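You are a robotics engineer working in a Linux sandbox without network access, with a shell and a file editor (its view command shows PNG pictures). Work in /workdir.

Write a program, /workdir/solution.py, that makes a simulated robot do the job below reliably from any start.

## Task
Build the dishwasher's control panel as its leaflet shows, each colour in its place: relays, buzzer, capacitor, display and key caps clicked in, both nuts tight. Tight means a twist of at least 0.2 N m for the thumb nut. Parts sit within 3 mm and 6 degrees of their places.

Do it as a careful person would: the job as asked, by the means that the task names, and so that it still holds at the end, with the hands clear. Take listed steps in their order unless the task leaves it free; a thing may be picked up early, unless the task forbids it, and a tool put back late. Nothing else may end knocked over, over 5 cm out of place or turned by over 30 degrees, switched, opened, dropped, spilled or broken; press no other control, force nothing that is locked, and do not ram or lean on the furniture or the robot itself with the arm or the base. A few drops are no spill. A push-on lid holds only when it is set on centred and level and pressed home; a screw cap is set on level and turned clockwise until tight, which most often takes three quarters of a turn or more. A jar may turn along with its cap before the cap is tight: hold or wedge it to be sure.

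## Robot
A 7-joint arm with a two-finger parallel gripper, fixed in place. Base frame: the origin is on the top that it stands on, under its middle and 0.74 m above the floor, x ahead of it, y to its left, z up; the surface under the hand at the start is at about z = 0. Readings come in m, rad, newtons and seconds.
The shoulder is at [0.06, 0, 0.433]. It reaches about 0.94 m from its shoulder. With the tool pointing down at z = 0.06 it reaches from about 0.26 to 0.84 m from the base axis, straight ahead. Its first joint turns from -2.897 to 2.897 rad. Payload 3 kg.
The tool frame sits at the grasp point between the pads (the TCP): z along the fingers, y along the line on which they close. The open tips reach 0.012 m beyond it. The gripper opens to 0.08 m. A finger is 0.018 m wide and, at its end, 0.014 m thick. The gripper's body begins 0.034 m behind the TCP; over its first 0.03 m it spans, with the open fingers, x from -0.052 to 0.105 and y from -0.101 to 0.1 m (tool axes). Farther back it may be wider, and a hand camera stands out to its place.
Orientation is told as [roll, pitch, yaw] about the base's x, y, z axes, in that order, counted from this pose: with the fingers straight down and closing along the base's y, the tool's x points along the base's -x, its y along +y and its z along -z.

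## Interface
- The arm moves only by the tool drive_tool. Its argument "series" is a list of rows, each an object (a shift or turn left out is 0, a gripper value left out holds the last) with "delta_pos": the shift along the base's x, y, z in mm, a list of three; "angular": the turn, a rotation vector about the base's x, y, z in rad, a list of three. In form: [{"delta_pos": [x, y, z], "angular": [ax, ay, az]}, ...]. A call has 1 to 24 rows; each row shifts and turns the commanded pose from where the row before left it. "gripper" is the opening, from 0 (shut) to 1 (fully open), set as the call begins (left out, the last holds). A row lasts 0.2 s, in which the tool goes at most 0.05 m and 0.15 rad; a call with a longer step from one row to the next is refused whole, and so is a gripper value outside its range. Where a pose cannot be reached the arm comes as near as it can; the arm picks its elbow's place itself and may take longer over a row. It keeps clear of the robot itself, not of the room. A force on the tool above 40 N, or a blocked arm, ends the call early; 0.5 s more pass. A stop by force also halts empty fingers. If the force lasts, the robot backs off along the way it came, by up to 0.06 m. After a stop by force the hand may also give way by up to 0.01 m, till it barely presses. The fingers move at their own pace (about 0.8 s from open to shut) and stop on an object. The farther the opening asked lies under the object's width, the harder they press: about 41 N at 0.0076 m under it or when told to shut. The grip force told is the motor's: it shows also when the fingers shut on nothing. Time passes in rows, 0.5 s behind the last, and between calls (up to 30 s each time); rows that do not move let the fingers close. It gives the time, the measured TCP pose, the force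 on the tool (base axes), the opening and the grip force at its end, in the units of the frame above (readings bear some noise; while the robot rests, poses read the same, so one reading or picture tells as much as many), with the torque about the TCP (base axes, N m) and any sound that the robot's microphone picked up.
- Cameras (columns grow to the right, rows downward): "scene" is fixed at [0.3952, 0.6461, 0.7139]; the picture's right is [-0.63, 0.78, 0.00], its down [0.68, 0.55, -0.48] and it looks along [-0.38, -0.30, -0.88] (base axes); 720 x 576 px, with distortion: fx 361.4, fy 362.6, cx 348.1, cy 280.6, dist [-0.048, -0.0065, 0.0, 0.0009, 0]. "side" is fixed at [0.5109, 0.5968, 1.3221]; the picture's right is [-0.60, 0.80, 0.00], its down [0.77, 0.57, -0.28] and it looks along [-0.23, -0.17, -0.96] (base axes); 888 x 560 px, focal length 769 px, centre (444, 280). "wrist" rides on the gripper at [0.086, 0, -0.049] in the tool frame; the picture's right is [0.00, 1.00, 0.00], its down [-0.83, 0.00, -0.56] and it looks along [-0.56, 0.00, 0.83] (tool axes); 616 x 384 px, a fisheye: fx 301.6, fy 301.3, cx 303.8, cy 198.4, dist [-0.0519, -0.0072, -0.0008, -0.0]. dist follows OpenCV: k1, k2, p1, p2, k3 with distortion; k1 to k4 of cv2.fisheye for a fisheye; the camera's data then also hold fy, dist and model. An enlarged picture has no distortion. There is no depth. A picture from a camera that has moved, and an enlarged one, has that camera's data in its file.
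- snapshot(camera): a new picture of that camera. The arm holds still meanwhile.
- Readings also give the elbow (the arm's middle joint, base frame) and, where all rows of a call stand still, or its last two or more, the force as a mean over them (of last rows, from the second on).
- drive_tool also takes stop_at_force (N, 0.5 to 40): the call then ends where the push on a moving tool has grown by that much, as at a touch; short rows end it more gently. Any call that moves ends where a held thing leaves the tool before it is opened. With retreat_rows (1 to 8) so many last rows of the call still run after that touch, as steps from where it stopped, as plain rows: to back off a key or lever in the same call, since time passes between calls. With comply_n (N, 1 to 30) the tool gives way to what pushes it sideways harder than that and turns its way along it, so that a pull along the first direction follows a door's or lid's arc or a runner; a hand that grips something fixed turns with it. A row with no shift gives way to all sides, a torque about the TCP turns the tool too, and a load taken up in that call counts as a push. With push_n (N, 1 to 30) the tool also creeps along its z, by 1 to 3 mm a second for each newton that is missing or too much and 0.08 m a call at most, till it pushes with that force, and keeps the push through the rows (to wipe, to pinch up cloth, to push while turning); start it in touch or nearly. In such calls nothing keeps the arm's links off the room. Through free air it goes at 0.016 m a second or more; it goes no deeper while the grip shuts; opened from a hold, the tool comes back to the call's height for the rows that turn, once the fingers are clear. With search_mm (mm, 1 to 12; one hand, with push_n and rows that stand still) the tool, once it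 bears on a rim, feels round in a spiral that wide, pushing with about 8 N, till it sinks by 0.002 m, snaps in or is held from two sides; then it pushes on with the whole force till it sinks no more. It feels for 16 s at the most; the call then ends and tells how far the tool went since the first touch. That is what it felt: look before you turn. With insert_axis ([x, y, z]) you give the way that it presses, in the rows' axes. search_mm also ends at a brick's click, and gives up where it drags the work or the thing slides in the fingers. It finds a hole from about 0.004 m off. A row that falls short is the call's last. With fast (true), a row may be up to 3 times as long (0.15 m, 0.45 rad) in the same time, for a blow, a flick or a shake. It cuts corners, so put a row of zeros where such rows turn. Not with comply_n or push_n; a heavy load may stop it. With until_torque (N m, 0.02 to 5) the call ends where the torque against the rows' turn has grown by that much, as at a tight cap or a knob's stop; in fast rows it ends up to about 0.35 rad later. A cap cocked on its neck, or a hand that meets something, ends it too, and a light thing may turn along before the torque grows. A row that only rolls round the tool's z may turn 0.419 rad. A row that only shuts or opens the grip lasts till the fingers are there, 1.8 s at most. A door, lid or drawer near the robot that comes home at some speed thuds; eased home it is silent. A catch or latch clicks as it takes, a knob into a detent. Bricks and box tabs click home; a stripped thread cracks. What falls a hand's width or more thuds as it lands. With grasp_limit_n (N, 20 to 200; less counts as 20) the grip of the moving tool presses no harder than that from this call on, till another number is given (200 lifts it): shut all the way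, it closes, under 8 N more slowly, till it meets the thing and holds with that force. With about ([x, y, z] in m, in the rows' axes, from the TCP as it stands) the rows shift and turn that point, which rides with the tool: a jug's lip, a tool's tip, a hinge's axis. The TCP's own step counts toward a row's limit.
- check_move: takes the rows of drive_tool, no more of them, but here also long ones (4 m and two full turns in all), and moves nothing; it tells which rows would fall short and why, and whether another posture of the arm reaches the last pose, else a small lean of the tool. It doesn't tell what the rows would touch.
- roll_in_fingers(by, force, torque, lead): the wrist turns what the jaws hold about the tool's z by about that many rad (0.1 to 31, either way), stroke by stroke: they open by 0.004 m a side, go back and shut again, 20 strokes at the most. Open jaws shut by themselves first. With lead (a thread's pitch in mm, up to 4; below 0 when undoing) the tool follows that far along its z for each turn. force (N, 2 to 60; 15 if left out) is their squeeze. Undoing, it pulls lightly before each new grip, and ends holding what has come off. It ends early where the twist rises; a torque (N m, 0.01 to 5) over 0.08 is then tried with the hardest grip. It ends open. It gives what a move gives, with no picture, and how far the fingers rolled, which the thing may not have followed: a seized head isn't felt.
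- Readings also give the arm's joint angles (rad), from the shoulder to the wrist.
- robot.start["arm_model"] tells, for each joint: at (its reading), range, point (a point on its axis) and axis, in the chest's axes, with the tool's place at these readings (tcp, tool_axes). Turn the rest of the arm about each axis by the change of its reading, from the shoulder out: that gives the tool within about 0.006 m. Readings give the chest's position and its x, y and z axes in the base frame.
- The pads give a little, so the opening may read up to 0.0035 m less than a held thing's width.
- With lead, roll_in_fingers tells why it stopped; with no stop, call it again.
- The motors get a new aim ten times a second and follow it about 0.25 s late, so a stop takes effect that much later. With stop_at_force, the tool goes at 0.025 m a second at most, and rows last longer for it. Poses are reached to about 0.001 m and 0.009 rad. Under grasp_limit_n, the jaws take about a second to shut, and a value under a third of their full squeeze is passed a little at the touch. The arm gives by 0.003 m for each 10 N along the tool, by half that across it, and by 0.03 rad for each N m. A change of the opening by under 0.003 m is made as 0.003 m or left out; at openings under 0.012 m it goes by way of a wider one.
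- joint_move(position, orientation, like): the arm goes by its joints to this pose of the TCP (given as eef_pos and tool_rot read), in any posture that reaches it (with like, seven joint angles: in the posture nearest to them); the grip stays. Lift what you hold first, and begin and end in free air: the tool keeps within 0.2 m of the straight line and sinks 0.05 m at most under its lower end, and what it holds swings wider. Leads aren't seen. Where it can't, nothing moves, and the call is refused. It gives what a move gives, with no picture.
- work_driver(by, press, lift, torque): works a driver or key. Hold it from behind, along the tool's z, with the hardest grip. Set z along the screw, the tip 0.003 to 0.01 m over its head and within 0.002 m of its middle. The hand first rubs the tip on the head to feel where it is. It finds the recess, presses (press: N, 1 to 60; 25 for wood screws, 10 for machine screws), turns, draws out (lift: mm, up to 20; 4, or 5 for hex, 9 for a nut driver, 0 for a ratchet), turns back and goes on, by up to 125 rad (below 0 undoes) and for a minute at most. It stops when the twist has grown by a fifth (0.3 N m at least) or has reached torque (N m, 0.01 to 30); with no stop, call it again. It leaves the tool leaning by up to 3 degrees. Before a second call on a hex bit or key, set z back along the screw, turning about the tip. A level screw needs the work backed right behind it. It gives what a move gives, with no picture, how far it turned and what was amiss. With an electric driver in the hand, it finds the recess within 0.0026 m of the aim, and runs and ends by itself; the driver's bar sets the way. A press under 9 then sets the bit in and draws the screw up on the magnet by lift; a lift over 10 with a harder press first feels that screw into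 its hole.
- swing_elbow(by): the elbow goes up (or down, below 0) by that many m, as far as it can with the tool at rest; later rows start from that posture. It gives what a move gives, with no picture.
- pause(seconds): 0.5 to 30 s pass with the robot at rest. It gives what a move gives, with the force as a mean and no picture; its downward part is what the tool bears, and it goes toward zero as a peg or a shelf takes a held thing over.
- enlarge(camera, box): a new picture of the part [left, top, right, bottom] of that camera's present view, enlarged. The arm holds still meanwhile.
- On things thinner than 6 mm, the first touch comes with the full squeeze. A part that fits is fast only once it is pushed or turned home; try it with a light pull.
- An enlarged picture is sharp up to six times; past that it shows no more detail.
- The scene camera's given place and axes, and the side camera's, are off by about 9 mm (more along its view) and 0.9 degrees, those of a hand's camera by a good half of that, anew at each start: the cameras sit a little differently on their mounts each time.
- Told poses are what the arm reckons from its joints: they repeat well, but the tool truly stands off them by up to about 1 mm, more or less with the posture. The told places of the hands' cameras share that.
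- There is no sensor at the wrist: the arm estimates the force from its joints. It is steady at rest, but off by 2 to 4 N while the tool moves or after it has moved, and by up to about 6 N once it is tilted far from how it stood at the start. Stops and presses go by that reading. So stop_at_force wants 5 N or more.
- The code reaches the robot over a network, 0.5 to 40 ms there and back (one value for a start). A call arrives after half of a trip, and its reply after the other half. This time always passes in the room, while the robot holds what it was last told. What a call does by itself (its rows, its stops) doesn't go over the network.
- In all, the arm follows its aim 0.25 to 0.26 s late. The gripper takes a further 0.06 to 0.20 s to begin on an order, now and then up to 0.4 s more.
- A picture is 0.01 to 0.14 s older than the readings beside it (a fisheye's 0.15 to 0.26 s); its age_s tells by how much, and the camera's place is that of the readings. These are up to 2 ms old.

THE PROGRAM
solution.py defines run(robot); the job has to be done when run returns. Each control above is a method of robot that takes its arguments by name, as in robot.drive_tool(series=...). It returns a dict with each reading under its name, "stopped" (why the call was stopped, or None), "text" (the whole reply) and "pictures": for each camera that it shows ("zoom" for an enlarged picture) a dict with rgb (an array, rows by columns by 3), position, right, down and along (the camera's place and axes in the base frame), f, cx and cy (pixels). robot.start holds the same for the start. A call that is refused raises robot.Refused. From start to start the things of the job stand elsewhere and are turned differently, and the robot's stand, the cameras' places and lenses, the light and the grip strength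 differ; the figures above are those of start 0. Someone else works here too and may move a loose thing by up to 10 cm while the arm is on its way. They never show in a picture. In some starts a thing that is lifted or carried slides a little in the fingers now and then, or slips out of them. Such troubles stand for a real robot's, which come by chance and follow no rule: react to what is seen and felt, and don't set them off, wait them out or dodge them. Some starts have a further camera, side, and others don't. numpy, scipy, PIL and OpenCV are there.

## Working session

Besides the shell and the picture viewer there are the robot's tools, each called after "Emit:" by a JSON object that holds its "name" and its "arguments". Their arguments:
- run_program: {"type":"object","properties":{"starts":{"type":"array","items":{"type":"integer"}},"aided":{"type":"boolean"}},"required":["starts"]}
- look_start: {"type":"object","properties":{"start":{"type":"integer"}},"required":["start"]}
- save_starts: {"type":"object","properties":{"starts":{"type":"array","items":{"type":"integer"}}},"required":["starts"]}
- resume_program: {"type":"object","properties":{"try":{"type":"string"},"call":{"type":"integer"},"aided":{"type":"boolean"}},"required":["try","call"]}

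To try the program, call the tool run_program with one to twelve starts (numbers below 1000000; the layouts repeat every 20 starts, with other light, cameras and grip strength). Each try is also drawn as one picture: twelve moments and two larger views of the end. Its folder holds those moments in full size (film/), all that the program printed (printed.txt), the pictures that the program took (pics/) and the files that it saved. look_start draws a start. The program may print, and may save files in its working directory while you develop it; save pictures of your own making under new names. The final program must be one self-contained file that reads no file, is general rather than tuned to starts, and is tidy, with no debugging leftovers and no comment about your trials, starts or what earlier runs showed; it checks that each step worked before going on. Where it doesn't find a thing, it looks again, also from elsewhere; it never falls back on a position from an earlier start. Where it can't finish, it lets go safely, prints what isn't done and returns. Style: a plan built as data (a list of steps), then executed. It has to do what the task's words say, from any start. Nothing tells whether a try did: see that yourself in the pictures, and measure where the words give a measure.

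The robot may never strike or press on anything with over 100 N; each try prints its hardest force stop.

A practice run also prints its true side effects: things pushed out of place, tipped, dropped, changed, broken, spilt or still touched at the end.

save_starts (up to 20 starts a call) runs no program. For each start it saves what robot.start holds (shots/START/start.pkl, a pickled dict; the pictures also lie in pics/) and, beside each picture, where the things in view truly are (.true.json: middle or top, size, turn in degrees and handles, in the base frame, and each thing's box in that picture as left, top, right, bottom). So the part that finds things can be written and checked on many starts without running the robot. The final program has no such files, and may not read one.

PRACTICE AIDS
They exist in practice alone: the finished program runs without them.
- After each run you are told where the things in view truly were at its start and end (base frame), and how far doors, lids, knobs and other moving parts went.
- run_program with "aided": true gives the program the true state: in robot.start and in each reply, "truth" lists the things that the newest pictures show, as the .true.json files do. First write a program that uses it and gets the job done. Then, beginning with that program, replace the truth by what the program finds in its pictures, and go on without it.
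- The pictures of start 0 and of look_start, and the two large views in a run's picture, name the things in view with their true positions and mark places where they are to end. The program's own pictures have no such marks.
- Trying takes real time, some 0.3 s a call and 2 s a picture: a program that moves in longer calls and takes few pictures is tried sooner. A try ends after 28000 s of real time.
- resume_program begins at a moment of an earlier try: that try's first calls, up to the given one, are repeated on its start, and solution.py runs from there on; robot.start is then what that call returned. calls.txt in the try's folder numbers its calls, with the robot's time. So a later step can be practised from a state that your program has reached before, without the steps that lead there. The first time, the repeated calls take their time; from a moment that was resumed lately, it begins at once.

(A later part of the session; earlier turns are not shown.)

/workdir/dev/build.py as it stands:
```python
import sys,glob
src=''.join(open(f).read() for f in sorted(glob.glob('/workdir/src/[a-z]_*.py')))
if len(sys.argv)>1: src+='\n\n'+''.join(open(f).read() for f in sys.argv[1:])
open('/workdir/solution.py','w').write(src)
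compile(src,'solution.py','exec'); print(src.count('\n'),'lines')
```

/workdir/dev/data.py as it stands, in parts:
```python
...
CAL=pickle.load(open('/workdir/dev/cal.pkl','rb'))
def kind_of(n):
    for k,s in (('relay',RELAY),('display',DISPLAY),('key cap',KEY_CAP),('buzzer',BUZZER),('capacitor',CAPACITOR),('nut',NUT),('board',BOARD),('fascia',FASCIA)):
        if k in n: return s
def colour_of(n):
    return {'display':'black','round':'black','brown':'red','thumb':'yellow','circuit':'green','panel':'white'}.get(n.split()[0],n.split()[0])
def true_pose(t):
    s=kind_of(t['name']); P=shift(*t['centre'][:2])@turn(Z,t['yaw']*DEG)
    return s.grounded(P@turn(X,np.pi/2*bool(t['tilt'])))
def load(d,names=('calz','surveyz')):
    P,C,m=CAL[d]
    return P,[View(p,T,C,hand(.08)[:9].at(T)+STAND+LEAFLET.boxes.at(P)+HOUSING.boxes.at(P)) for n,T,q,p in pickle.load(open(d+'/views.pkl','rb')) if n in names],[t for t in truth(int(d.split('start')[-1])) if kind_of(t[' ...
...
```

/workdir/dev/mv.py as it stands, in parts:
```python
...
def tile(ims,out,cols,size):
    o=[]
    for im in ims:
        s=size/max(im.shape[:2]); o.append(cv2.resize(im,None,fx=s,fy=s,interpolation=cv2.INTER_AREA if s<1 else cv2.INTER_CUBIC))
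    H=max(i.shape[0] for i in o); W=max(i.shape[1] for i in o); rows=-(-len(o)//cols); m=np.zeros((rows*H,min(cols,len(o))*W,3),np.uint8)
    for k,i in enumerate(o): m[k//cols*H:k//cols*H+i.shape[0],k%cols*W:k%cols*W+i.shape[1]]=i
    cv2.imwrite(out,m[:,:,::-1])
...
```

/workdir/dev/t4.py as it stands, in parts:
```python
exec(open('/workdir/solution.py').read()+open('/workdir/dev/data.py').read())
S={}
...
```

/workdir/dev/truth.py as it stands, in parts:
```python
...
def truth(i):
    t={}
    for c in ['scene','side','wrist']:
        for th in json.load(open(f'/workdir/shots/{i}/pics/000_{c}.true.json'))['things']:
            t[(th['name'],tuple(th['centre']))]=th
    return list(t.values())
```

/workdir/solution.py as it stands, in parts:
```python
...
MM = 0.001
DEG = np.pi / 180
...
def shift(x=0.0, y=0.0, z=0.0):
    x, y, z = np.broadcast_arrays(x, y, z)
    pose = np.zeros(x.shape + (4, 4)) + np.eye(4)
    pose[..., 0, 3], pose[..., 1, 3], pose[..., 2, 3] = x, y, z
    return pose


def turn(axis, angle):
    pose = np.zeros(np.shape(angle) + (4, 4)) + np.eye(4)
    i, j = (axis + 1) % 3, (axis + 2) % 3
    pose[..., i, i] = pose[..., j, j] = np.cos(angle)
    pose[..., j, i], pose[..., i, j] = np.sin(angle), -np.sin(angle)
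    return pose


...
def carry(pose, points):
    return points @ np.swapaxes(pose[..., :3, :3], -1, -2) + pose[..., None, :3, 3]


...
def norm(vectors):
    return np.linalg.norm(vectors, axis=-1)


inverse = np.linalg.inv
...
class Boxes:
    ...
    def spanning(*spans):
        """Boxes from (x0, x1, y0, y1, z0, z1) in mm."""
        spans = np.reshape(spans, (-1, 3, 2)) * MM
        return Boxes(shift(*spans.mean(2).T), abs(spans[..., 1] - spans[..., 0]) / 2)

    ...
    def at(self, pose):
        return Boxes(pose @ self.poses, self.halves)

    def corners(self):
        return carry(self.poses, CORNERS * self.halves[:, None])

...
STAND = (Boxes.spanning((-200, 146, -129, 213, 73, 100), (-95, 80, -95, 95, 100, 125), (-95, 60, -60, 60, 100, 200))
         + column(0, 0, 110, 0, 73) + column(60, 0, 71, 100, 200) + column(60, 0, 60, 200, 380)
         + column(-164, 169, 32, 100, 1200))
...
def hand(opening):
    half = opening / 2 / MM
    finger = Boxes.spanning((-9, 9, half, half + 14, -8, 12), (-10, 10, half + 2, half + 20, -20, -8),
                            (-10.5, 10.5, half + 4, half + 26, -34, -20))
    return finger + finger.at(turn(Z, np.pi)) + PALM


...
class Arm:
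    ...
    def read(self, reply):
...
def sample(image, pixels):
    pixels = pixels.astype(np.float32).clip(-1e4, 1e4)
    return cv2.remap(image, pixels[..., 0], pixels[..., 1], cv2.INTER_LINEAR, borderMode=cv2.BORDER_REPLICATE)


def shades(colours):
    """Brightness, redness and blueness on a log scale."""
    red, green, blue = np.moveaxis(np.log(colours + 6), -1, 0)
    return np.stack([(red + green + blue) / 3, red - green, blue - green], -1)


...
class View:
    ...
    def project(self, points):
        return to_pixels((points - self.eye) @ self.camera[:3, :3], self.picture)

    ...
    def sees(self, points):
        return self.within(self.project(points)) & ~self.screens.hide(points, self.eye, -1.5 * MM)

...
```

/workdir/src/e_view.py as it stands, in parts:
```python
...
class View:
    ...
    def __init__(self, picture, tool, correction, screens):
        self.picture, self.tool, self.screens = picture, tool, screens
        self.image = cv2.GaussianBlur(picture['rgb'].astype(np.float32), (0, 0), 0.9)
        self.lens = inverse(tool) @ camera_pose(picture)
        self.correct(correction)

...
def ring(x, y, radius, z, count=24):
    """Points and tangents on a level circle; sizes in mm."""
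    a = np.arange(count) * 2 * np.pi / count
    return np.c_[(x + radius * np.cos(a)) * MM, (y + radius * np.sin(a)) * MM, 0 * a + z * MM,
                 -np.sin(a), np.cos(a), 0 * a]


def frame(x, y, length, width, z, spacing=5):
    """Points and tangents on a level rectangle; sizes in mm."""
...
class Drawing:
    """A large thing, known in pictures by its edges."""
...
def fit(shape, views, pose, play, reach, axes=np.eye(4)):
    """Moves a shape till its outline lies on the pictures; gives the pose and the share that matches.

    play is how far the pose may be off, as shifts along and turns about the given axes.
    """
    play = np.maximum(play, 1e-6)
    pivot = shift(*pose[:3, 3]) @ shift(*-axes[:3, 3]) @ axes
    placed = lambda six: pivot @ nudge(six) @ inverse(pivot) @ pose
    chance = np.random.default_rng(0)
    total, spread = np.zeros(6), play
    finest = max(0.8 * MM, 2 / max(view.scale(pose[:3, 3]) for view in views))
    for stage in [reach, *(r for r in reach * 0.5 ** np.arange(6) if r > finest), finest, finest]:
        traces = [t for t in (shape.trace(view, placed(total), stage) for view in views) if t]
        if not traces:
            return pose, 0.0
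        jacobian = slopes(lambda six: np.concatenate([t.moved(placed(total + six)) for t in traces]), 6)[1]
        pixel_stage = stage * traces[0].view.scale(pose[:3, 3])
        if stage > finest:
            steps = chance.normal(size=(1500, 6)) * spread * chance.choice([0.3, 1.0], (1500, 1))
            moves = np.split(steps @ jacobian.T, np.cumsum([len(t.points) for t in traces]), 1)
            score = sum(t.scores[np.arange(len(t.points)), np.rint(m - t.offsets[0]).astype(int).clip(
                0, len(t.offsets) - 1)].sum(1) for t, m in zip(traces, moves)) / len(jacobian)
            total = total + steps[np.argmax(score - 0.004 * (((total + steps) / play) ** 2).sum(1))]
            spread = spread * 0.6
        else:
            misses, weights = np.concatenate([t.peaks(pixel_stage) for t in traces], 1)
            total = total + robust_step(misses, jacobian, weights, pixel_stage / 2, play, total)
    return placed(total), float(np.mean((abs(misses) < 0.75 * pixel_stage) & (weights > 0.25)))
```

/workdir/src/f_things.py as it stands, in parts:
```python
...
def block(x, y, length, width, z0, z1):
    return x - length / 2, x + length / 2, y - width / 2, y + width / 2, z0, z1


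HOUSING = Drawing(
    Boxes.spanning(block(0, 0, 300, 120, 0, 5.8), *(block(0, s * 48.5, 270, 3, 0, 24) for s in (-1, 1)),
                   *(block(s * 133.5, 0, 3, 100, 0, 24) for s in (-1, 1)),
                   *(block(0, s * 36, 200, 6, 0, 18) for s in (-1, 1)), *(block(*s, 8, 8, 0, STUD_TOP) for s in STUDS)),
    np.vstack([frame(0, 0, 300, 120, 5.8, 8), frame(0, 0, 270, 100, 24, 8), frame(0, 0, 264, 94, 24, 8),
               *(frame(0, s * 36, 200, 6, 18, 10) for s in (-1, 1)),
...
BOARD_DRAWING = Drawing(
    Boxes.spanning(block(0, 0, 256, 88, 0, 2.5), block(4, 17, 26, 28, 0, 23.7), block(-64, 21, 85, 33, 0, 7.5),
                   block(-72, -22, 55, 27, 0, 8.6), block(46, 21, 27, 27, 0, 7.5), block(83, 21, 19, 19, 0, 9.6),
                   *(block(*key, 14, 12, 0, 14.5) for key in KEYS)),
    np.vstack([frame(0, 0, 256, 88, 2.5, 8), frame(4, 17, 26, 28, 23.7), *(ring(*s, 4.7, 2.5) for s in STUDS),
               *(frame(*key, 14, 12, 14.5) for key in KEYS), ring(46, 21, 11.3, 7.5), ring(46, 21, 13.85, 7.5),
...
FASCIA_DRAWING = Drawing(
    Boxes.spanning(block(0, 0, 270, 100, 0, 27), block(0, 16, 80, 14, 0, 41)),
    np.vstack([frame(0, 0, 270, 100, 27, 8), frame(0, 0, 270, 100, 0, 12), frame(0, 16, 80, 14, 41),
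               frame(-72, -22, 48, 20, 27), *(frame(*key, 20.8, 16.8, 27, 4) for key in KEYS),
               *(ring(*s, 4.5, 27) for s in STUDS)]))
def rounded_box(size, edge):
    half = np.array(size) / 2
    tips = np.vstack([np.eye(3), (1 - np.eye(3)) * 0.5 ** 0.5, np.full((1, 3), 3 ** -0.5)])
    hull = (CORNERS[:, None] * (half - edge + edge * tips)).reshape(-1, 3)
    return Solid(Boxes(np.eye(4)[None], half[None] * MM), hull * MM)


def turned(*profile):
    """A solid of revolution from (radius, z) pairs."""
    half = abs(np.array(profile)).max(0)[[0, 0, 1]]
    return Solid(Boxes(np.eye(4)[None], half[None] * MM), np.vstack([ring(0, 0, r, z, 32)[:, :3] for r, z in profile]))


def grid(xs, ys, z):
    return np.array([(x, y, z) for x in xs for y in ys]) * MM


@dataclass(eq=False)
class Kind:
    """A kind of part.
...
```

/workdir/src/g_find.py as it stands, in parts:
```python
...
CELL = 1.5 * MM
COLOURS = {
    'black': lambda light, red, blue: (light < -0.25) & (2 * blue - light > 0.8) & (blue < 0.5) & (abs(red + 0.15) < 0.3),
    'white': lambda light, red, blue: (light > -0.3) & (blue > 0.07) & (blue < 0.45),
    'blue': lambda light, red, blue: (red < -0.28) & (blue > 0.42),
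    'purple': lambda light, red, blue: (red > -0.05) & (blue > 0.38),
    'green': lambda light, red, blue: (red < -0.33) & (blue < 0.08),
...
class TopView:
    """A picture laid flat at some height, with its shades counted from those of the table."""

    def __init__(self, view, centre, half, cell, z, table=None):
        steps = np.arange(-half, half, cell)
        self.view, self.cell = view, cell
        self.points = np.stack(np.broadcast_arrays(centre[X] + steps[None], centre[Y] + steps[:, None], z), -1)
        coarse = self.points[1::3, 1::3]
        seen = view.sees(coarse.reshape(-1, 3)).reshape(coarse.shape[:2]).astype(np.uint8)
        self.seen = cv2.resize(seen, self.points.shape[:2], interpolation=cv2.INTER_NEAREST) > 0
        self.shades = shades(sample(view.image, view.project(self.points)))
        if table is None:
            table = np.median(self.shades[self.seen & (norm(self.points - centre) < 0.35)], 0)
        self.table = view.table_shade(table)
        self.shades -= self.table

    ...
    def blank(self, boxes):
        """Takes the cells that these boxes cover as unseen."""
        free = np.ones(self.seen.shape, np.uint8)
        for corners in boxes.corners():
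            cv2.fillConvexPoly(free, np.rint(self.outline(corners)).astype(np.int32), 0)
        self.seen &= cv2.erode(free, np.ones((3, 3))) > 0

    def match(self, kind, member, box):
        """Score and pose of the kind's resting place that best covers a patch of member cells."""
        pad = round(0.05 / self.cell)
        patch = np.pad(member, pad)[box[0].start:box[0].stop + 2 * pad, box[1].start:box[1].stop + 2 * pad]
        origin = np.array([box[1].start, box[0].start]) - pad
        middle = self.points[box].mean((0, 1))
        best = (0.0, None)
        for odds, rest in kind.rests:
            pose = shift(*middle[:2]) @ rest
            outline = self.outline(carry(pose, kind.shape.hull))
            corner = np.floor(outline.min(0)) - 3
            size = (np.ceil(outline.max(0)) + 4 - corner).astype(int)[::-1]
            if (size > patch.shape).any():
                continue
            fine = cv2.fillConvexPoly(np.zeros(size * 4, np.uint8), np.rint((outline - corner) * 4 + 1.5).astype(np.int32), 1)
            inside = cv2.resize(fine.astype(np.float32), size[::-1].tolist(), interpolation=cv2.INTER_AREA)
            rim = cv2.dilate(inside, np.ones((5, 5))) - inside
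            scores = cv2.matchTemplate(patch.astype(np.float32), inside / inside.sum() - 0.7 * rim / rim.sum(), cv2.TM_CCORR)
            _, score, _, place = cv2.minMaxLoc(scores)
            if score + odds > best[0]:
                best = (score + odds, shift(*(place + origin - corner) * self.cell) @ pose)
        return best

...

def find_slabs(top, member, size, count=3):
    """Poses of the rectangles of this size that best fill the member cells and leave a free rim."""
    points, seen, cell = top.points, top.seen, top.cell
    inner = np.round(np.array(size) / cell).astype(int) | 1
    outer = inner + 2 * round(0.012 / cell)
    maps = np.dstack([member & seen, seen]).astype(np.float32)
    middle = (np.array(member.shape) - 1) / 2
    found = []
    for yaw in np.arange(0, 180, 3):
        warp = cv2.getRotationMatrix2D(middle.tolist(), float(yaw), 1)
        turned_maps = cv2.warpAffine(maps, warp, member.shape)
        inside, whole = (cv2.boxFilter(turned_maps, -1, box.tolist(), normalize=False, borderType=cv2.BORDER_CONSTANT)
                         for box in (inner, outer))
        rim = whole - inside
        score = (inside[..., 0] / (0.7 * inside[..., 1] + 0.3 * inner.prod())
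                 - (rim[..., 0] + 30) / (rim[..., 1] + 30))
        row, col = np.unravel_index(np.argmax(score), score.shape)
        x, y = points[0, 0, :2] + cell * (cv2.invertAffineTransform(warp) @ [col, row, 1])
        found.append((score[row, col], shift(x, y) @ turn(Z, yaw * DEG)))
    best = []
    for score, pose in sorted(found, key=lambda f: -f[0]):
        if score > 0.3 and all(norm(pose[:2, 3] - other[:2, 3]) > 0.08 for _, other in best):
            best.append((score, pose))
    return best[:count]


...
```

View /workdir/pics/m1.png

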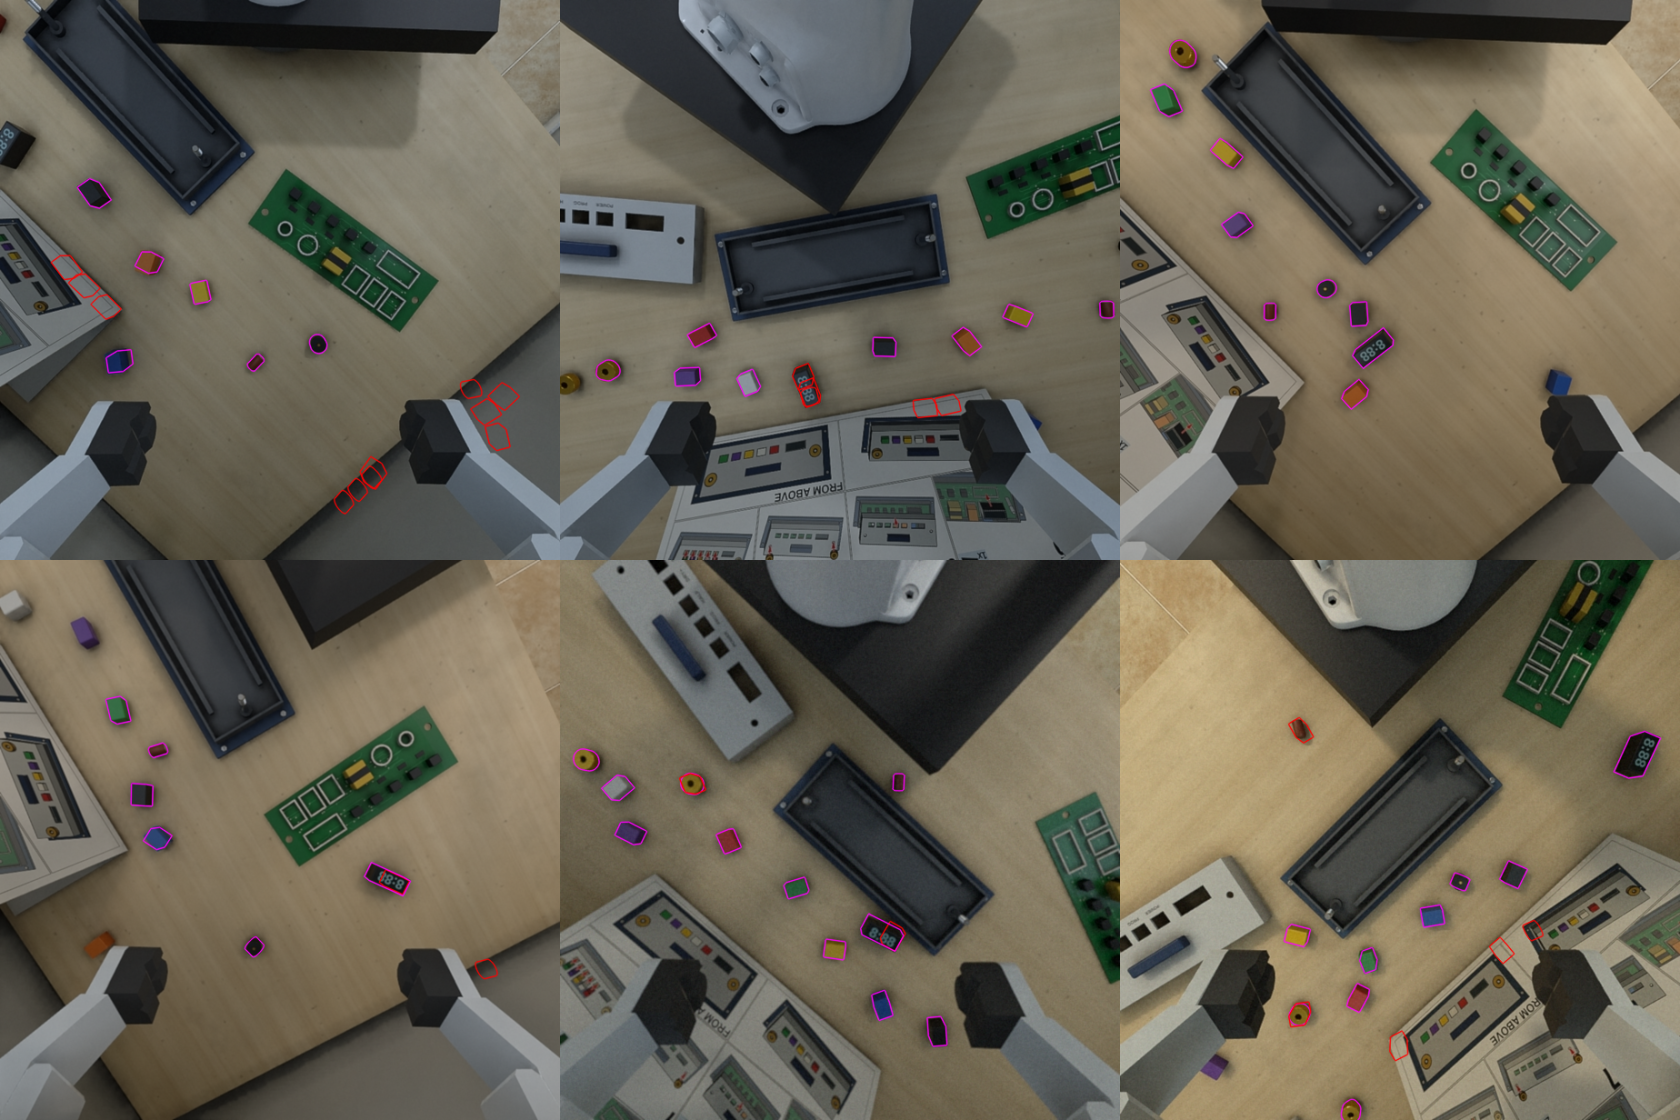

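```bash
cd /workdir
python3 - <<'E'
s=open('src/e_view.py').read()
s=s.replace('''    """Moves a shape till its outline lies on the pictures; gives the pose and the share that matches.''','''    """Moves a shape till its outline lies on the pictures; gives the pose and how well it matches, 0 to 1.''')
s=s.replace('''    return placed(total), float(np.mean((abs(misses) < 0.75 * pixel_stage) & (weights > 0.25)))''','''    return placed(total), float(np.mean(np.exp(-(2 * misses / pixel_stage) ** 2) * np.minimum(weights / 0.35, 1)))''')
open('src/e_view.py','w').write(s)

s=open('src/g_find.py').read()
s=s.replace("""(light < -0.25) & (2 * blue - light > 0.8) & (blue < 0.5) & (abs(red + 0.15) < 0.3),""","""(blue < 0.5) & (red < 0.15) & (
        (light < -0.25) & (2 * blue - light > 0.8) & (red > -0.45) | (red < -0.22) & (blue > 0.12)),""")
a=s.index('    def match(self'); b=s.index('def find_slabs(')
s=s[:a]+'''    def match(self, kind, rest, member, box):
        """Score and pose of a thing that lies this way up where it best covers a patch of member cells."""
        pad = round(0.06 / self.cell)
        patch = np.pad(member, pad)[box[0].start:box[0].stop + 2 * pad, box[1].start:box[1].stop + 2 * pad]
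        origin = np.array([box[1].start, box[0].start]) - pad
        best = (0.0, None)
        for yaw in np.arange(1 if kind.round and upright(rest) else 15) * 12 * DEG:
            pose = shift(*self.points[box].mean((0, 1))[:2], self.floor) @ turn(Z, yaw) @ rest
            outline = self.outline(carry(pose, kind.points))
            corner = np.floor(outline.min(0)) - 3
            size = (np.ceil(outline.max(0)) + 4 - corner).astype(int)[::-1]
            if (size > patch.shape).any():
                continue
            fine = cv2.fillConvexPoly(np.zeros(size * 4, np.float32), np.int32((outline - corner) * 4 + 2), 1)
            inside = cv2.resize(fine, size[::-1].tolist(), interpolation=cv2.INTER_AREA)
            rim = cv2.dilate(inside, np.ones((5, 5))) - inside
            scores = cv2.matchTemplate(np.float32(patch), inside / inside.sum() - 0.7 * rim / rim.sum(), cv2.TM_CCORR)
            _, score, _, place = cv2.minMaxLoc(scores)
            if score > best[0]:
                best = (score, shift(*(place + origin - corner) * self.cell) @ pose)
        return best

    def sightings(self, colour, kinds):
        """Score, kind and pose of what each patch of this colour may be."""
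        member = binary_fill_holes(binary_opening(binary_closing(self.member(colour))))
        found = []
        for box in find_objects(label(member)[0]):
            for _ in range(3):
                if not 80 < member[box].sum() * (self.cell / MM) ** 2 < 6000:
                    break
                tries = [(*self.match(kind, rest, member, box), kind, k > 0)
                         for kind in kinds for k, rest in enumerate(kind.rests)]
                best, pose, kind, _ = max(tries, key=lambda t: t[0])
                if best < 0.55:
                    break
                outline = np.rint(self.outline(carry(pose, 1.15 * kind.points))).astype(np.int32)
                member = cv2.fillConvexPoly(member.astype(np.uint8), outline, 0) > 0
                for score, pose, kind, unusual in tries:
                    if score > best - 0.12:
                        pose, match = fit(kind.shape, [self.view], pose, [0.002, 0.002, 0, 0, 0, 0.12], 0.003)
                        found.append(((score + match) / 2 - 0.05 * unusual, kind, pose))
        return found


'''+s[b:]
s=s.replace('''    def __init__(self, view, centre, half, cell, z, table=None):
        steps = np.arange(-half, half, cell)
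        self.view, self.cell = view, cell
        self.points = np.stack(np.broadcast_arrays(centre[X] + steps[None], centre[Y] + steps[:, None], z), -1)''','''    def __init__(self, view, centre, half, cell, table=None):
        steps = np.arange(-half, half, cell)
        self.view, self.cell, self.floor = view, cell, centre[Z]
        self.points = centre + np.stack(np.broadcast_arrays(steps[None], steps[:, None], 0.01), -1)''').replace('A picture laid flat at some height, with','A picture laid flat just over a level floor, with')
open('src/g_find.py','w').write(s)

s=open('src/f_things.py').read()
a=s.index('@dataclass(eq=False)\nclass Kind')
s=s[:a]+'''def upright(pose):
    return abs(pose[Z, Z]) > 0.9


@dataclass(eq=False)
class Kind:
    """A kind of part.

    spins is the number of turns about z at which it fits its seat, ups its axes that may point up when
    it lies, the usual one first, grip the box that the pads may hold, and mark the brighter and the
    darker points that tell how it lies.
    """
    shape: object
    spins: int
    ups: tuple = (Z,)
    grip: Boxes = None
    mark: tuple = None

    def __post_init__(self):
        self.round = self.spins > 2
        self.small = isinstance(self.shape, Solid)
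        self.grip = self.grip or self.shape.boxes
        self.points = self.shape.hull if self.small else self.shape.boxes.corners().reshape(-1, 3)
        lies = {X: turn(Y, np.pi / 2), Y: turn(X, np.pi / 2), Z: np.eye(4)}
        self.rests = [self.grounded(lies[up]) for up in self.ups]

    def grounded(self, pose):
        """The pose raised or lowered till the part touches the table."""
        return shift(z=-carry(pose, self.points)[..., Z].min(-1)) @ pose


def dot(inner, outer, z):
    return ring(0, 0, inner, z, 12)[:, :3], ring(0, 0, outer, z, 12)[:, :3]


def core(z0, z1):
    return Boxes.spanning(block(0, 0, 6, 6, z0, z1))


BOARD = Kind(BOARD_DRAWING, 1, grip=Boxes.spanning(block(4, 17, 26, 28, 2.5, 23.7)))
FASCIA = Kind(FASCIA_DRAWING, 1, grip=Boxes.spanning(block(0, 16, 80, 15, 27, 41)))
RELAY = Kind(rounded_box((20, 28, 21), 1), 2, (Z, X, Y))
KEY_CAP = Kind(rounded_box((20, 16, 28), 1.5), 2, (Y, X, Z))
DISPLAY = Kind(rounded_box((50, 22, 24), 0.3), 1, (Z, Y, X),
               mark=(grid(np.arange(2, 9), np.arange(-6, 7), 12), grid(-np.arange(2, 9), np.arange(-6, 7), 12)))
BUZZER = Kind(turned((11, 7.5), (10.5, 8), (11, -7.5), (10.5, -8)), 24, (Z, Y), core(-8, 8), dot(0.7, 6, 8))
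CAPACITOR = Kind(turned((5.5, 10.5), (7, 9), (7, -9), (5.5, -10.5)), 24, (Y, Z), core(-9, 9), dot(2.5, 6.4, 10.3))
NUT = Kind(turned((13.3, 7.5), (13.3, -0.5), (8, -7.5)), 24, (Z,), core(-0.5, 7.5))

LEAFLET_SLOPE = turn(X, 54 * DEG)
LEAFLET = Drawing(Boxes.spanning((-210, 210, 0, 327, -150, 0)).at(LEAFLET_SLOPE),
                  frame(0, 163.5, 420, 327, 0, 8) @ np.kron(np.eye(2), LEAFLET_SLOPE[:3, :3].T))
LEAFLET_PLACE = shift(0, 0.234)
WALLS = Boxes.spanning((-1500, 1500, 410, 900, 0, 1500), (-1200, -565, -900, 900, 0, 1500))
OTHER_WORK = Boxes.spanning((580, 1500, -400, 900, 0, 150), (525, 580, -120, 60, 0, 25))
'''
open('src/f_things.py','w').write(s)
E
cat > dev/t6.py <<'E'
exec(open('/workdir/solution.py').read()+open('/workdir/dev/data.py').read())
ims=[]
for d in CAL:
    P,V,T=load(d,('surveyz',)); tab=None; t0=time.time(); C=[]
    for v in V: v.screens=hand(.08)[:9].at(v.tool)+STAND+HOUSING.boxes.at(P)
    L,m=fit(LEAFLET,V,P@LEAFLET_PLACE,[.02,.02,.001,.01,0,.01],.04,P)
    tl=[t for t in truth(int(d.split('start')[-1])) if 'leaflet' in t['name']]
    print(d[-8:],'leaflet',(inverse(P)@L)[:3,3]*1000,'%.2f'%m,carry(inverse(P),np.array([tl[0]['centre']]))*1000-[0,96,0] if tl else '')
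    for v in V:
        v.screens+=LEAFLET.boxes.at(L)+(WALLS+OTHER_WORK).at(P)
        c=v.eye+v.camera[:3,Z]*v.eye[Z]/-v.camera[Z,Z]
        top=TopView(v,c,.33,CELL,tab); tab=top.table if tab is None else tab
        for t in T:
            if not kind_of(t['name']).small: top.blank(kind_of(t['name']).shape.boxes.at(true_pose(t)))
        top.blank(Boxes.spanning(block(0,0,300,120,0,24)).at(P)+HOUSING.boxes.at(P))
        for col in COLOURS:
            kinds={kind_of(t['name']) for t in T if colour_of(t['name'])==col and kind_of(t['name']).small}
            if kinds: C+=[(*s,col) for s in top.sightings(col,kinds)]
    acc=[]; A=[]
    for s,k,p,col in sorted(C,key=lambda c:-c[0]):
        if any(norm(p[:2,3]-o[:2,3])<.02 for o in acc): continue
        acc.append(p)
        m=[t for t in T if kind_of(t['name']) is k and colour_of(t['name'])==col and norm(np.array(t['centre'][:2])-p[:2,3])<.012]
        if m:
            m[0]['seen']=1; tp=true_pose(m[0]); up=abs(tp[2,:3])@abs(p[2,:3])>.9; A.append(s)
            if not up or s<.7: print('  weak',m[0]['name'],'%.2f'%s,up)
        elif s>.5: print('  false',col,[n for n,x in globals().items() if x is k][0],'%.2f'%s,carry(inverse(P),p[None,:3,3])[0])
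    print('   %.1fs'%(time.time()-t0),np.array([min(A),np.median(A)]),'missed',[t['name'] for t in T if kind_of(t['name']).small and 'seen' not in t])
E
python3 dev/build.py && python3 dev/t6.py
```

```text
871 lines
3_start1 leaflet [ 37.1  220.25  -0.16] 0.81 
  weak round buzzer 0.67 True
   4.0s [0.67 0.81] missed []
_start17 leaflet [ -1.69 235.82   0.15] 0.84 [[  0.6  232.36 133.22]]
   3.9s [0.75 0.82] missed ['white key cap']
_start10 leaflet [ -0.62 235.7    0.45] 0.72 [[ -0.34 231.46 132.74]]
   4.2s [0.74 0.81] missed []
_start14 leaflet [ -4.89 235.9   -0.01] 0.83 
  false white KEY_CAP 0.51 [-0.08 -0.15  0.01]
   4.7s [0.74 0.83] missed ['blue relay']
_start15 leaflet [ 13.79 233.92   0.34] 0.71 [[ 15.13 231.44 133.97]]
  false black RELAY 0.76 [-0.39 -0.05  0.01]
  weak white key cap 0.64 True
  false black RELAY 0.63 [-0.41 -0.07  0.01]
   3.9s [0.64 0.81] missed ['display module']
_start19 leaflet [  0.82 234.93   0.86] 0.77 [[ -0.17 234.23 132.95]]
   4.3s [0.75 0.81] missed []
4_start5 leaflet [ -0.27 235.16   0.42] 0.84 
  weak display module 0.65 True
   4.7s [0.65 0.81] missed []
4_start7 leaflet [ -2.04 212.21  -0.05] 0.85 [[  0.68 208.84 133.03]]
   4.0s [0.73 0.8 ] missed []
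```

```bash
cd /workdir && cat > dev/t7.py <<'E'
exec(open('/workdir/solution.py').read()+open('/workdir/dev/data.py').read())
ims=[]
for d in CAL:
    P,V,T=load(d,('surveyz',)); t=[t for t in T if 'display' in t['name']]
    if not t: continue
    c=np.array(t[0]['centre'])*[1,1,0]
    v=max(V,key=lambda v:(v.sees(c[None])[0],-norm(v.project(c[None])[0]-308)))
    tab=TopView(v,c,.3,.004).table
    top=TopView(v,c,.05,CELL,tab)
    im=sample(v.image,v.project(top.points)).astype(np.uint8); m=top.member('black')
    ims+=[im,np.dstack([m*255,top.member('blue')*255,top.member('white')*255]).astype(np.uint8)]
    print(d[-8:],[(round(s,2),k is DISPLAY) for s,k,p in top.sightings('black',[DISPLAY,RELAY,BUZZER])], top.shades[28:38,33].round(1).tolist()[::2])
tile(ims,'/workdir/pics/m1.png',8,180)
E
python3 dev/t7.py
```

```text
3_start1 [] [[-0.10000000149011612, -0.20000000298023224, 0.20000000298023224], [-0.4000000059604645, -0.30000001192092896, 0.30000001192092896], [-0.4000000059604645, -0.20000000298023224, 0.30000001192092896], [-0.4000000059604645, -0.20000000298023224, 0.30000001192092896], [-0.6000000238418579, -0.20000000298023224, 0.30000001192092896]]
_start17 [] [[-0.20000000298023224, -0.30000001192092896, 0.30000001192092896], [-0.4000000059604645, -0.30000001192092896, 0.30000001192092896], [-0.4000000059604645, -0.30000001192092896, 0.30000001192092896], [-0.6000000238418579, -0.20000000298023224, 0.30000001192092896], [-0.8999999761581421, -0.20000000298023224, 0.30000001192092896]]
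_start10 [] [[-0.6000000238418579, -0.20000000298023224, 0.30000001192092896], [-0.5, -0.20000000298023224, 0.30000001192092896], [-0.30000001192092896, -0.20000000298023224, 0.30000001192092896], [-0.30000001192092896, -0.20000000298023224, 0.30000001192092896], [-0.20000000298023224, -0.20000000298023224, 0.30000001192092896]]
_start14 [(0.68, True), (0.72, False), (0.64, False), (0.7, False), (0.51, False), (0.59, False), (0.52, False), (0.36, False)] [[-1.0, -0.20000000298023224, 0.20000000298023224], [-0.800000011920929, -0.30000001192092896, 0.30000001192092896], [-0.699999988079071, -0.30000001192092896, 0.30000001192092896], [-0.699999988079071, -0.30000001192092896, 0.30000001192092896], [-1.0, -0.30000001192092896, 0.30000001192092896]]
_start15 [(0.74, True), (0.66, True), (0.59, True), (0.76, False), (0.7, False), (0.65, False), (0.64, False), (0.55, False)] [[-0.4000000059604645, -0.30000001192092896, 0.20000000298023224], [-0.4000000059604645, -0.30000001192092896, 0.20000000298023224], [-0.30000001192092896, -0.30000001192092896, 0.20000000298023224], [-0.30000001192092896, -0.30000001192092896, 0.20000000298023224], [-0.30000001192092896, -0.30000001192092896, 0.20000000298023224]]
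_start19 [] [[-0.20000000298023224, -0.30000001192092896, 0.30000001192092896], [-0.30000001192092896, -0.20000000298023224, 0.30000001192092896], [-0.699999988079071, -0.20000000298023224, 0.30000001192092896], [-0.699999988079071, -0.20000000298023224, 0.30000001192092896], [-0.4000000059604645, -0.30000001192092896, 0.30000001192092896]]
4_start5 [] [[-0.5, -0.30000001192092896, 0.20000000298023224], [-0.5, -0.30000001192092896, 0.20000000298023224], [-1.100000023841858, -0.4000000059604645, 0.30000001192092896], [-0.8999999761581421, -0.4000000059604645, 0.20000000298023224], [-0.699999988079071, -0.4000000059604645, 0.20000000298023224]]
4_start7 [(0.73, True), (0.65, True)] [[-0.8999999761581421, -0.20000000298023224, 0.30000001192092896], [-0.6000000238418579, -0.20000000298023224, 0.30000001192092896], [-0.5, -0.30000001192092896, 0.30000001192092896], [-0.5, -0.30000001192092896, 0.30000001192092896], [-0.20000000298023224, -0.20000000298023224, 0.30000001192092896]]
```

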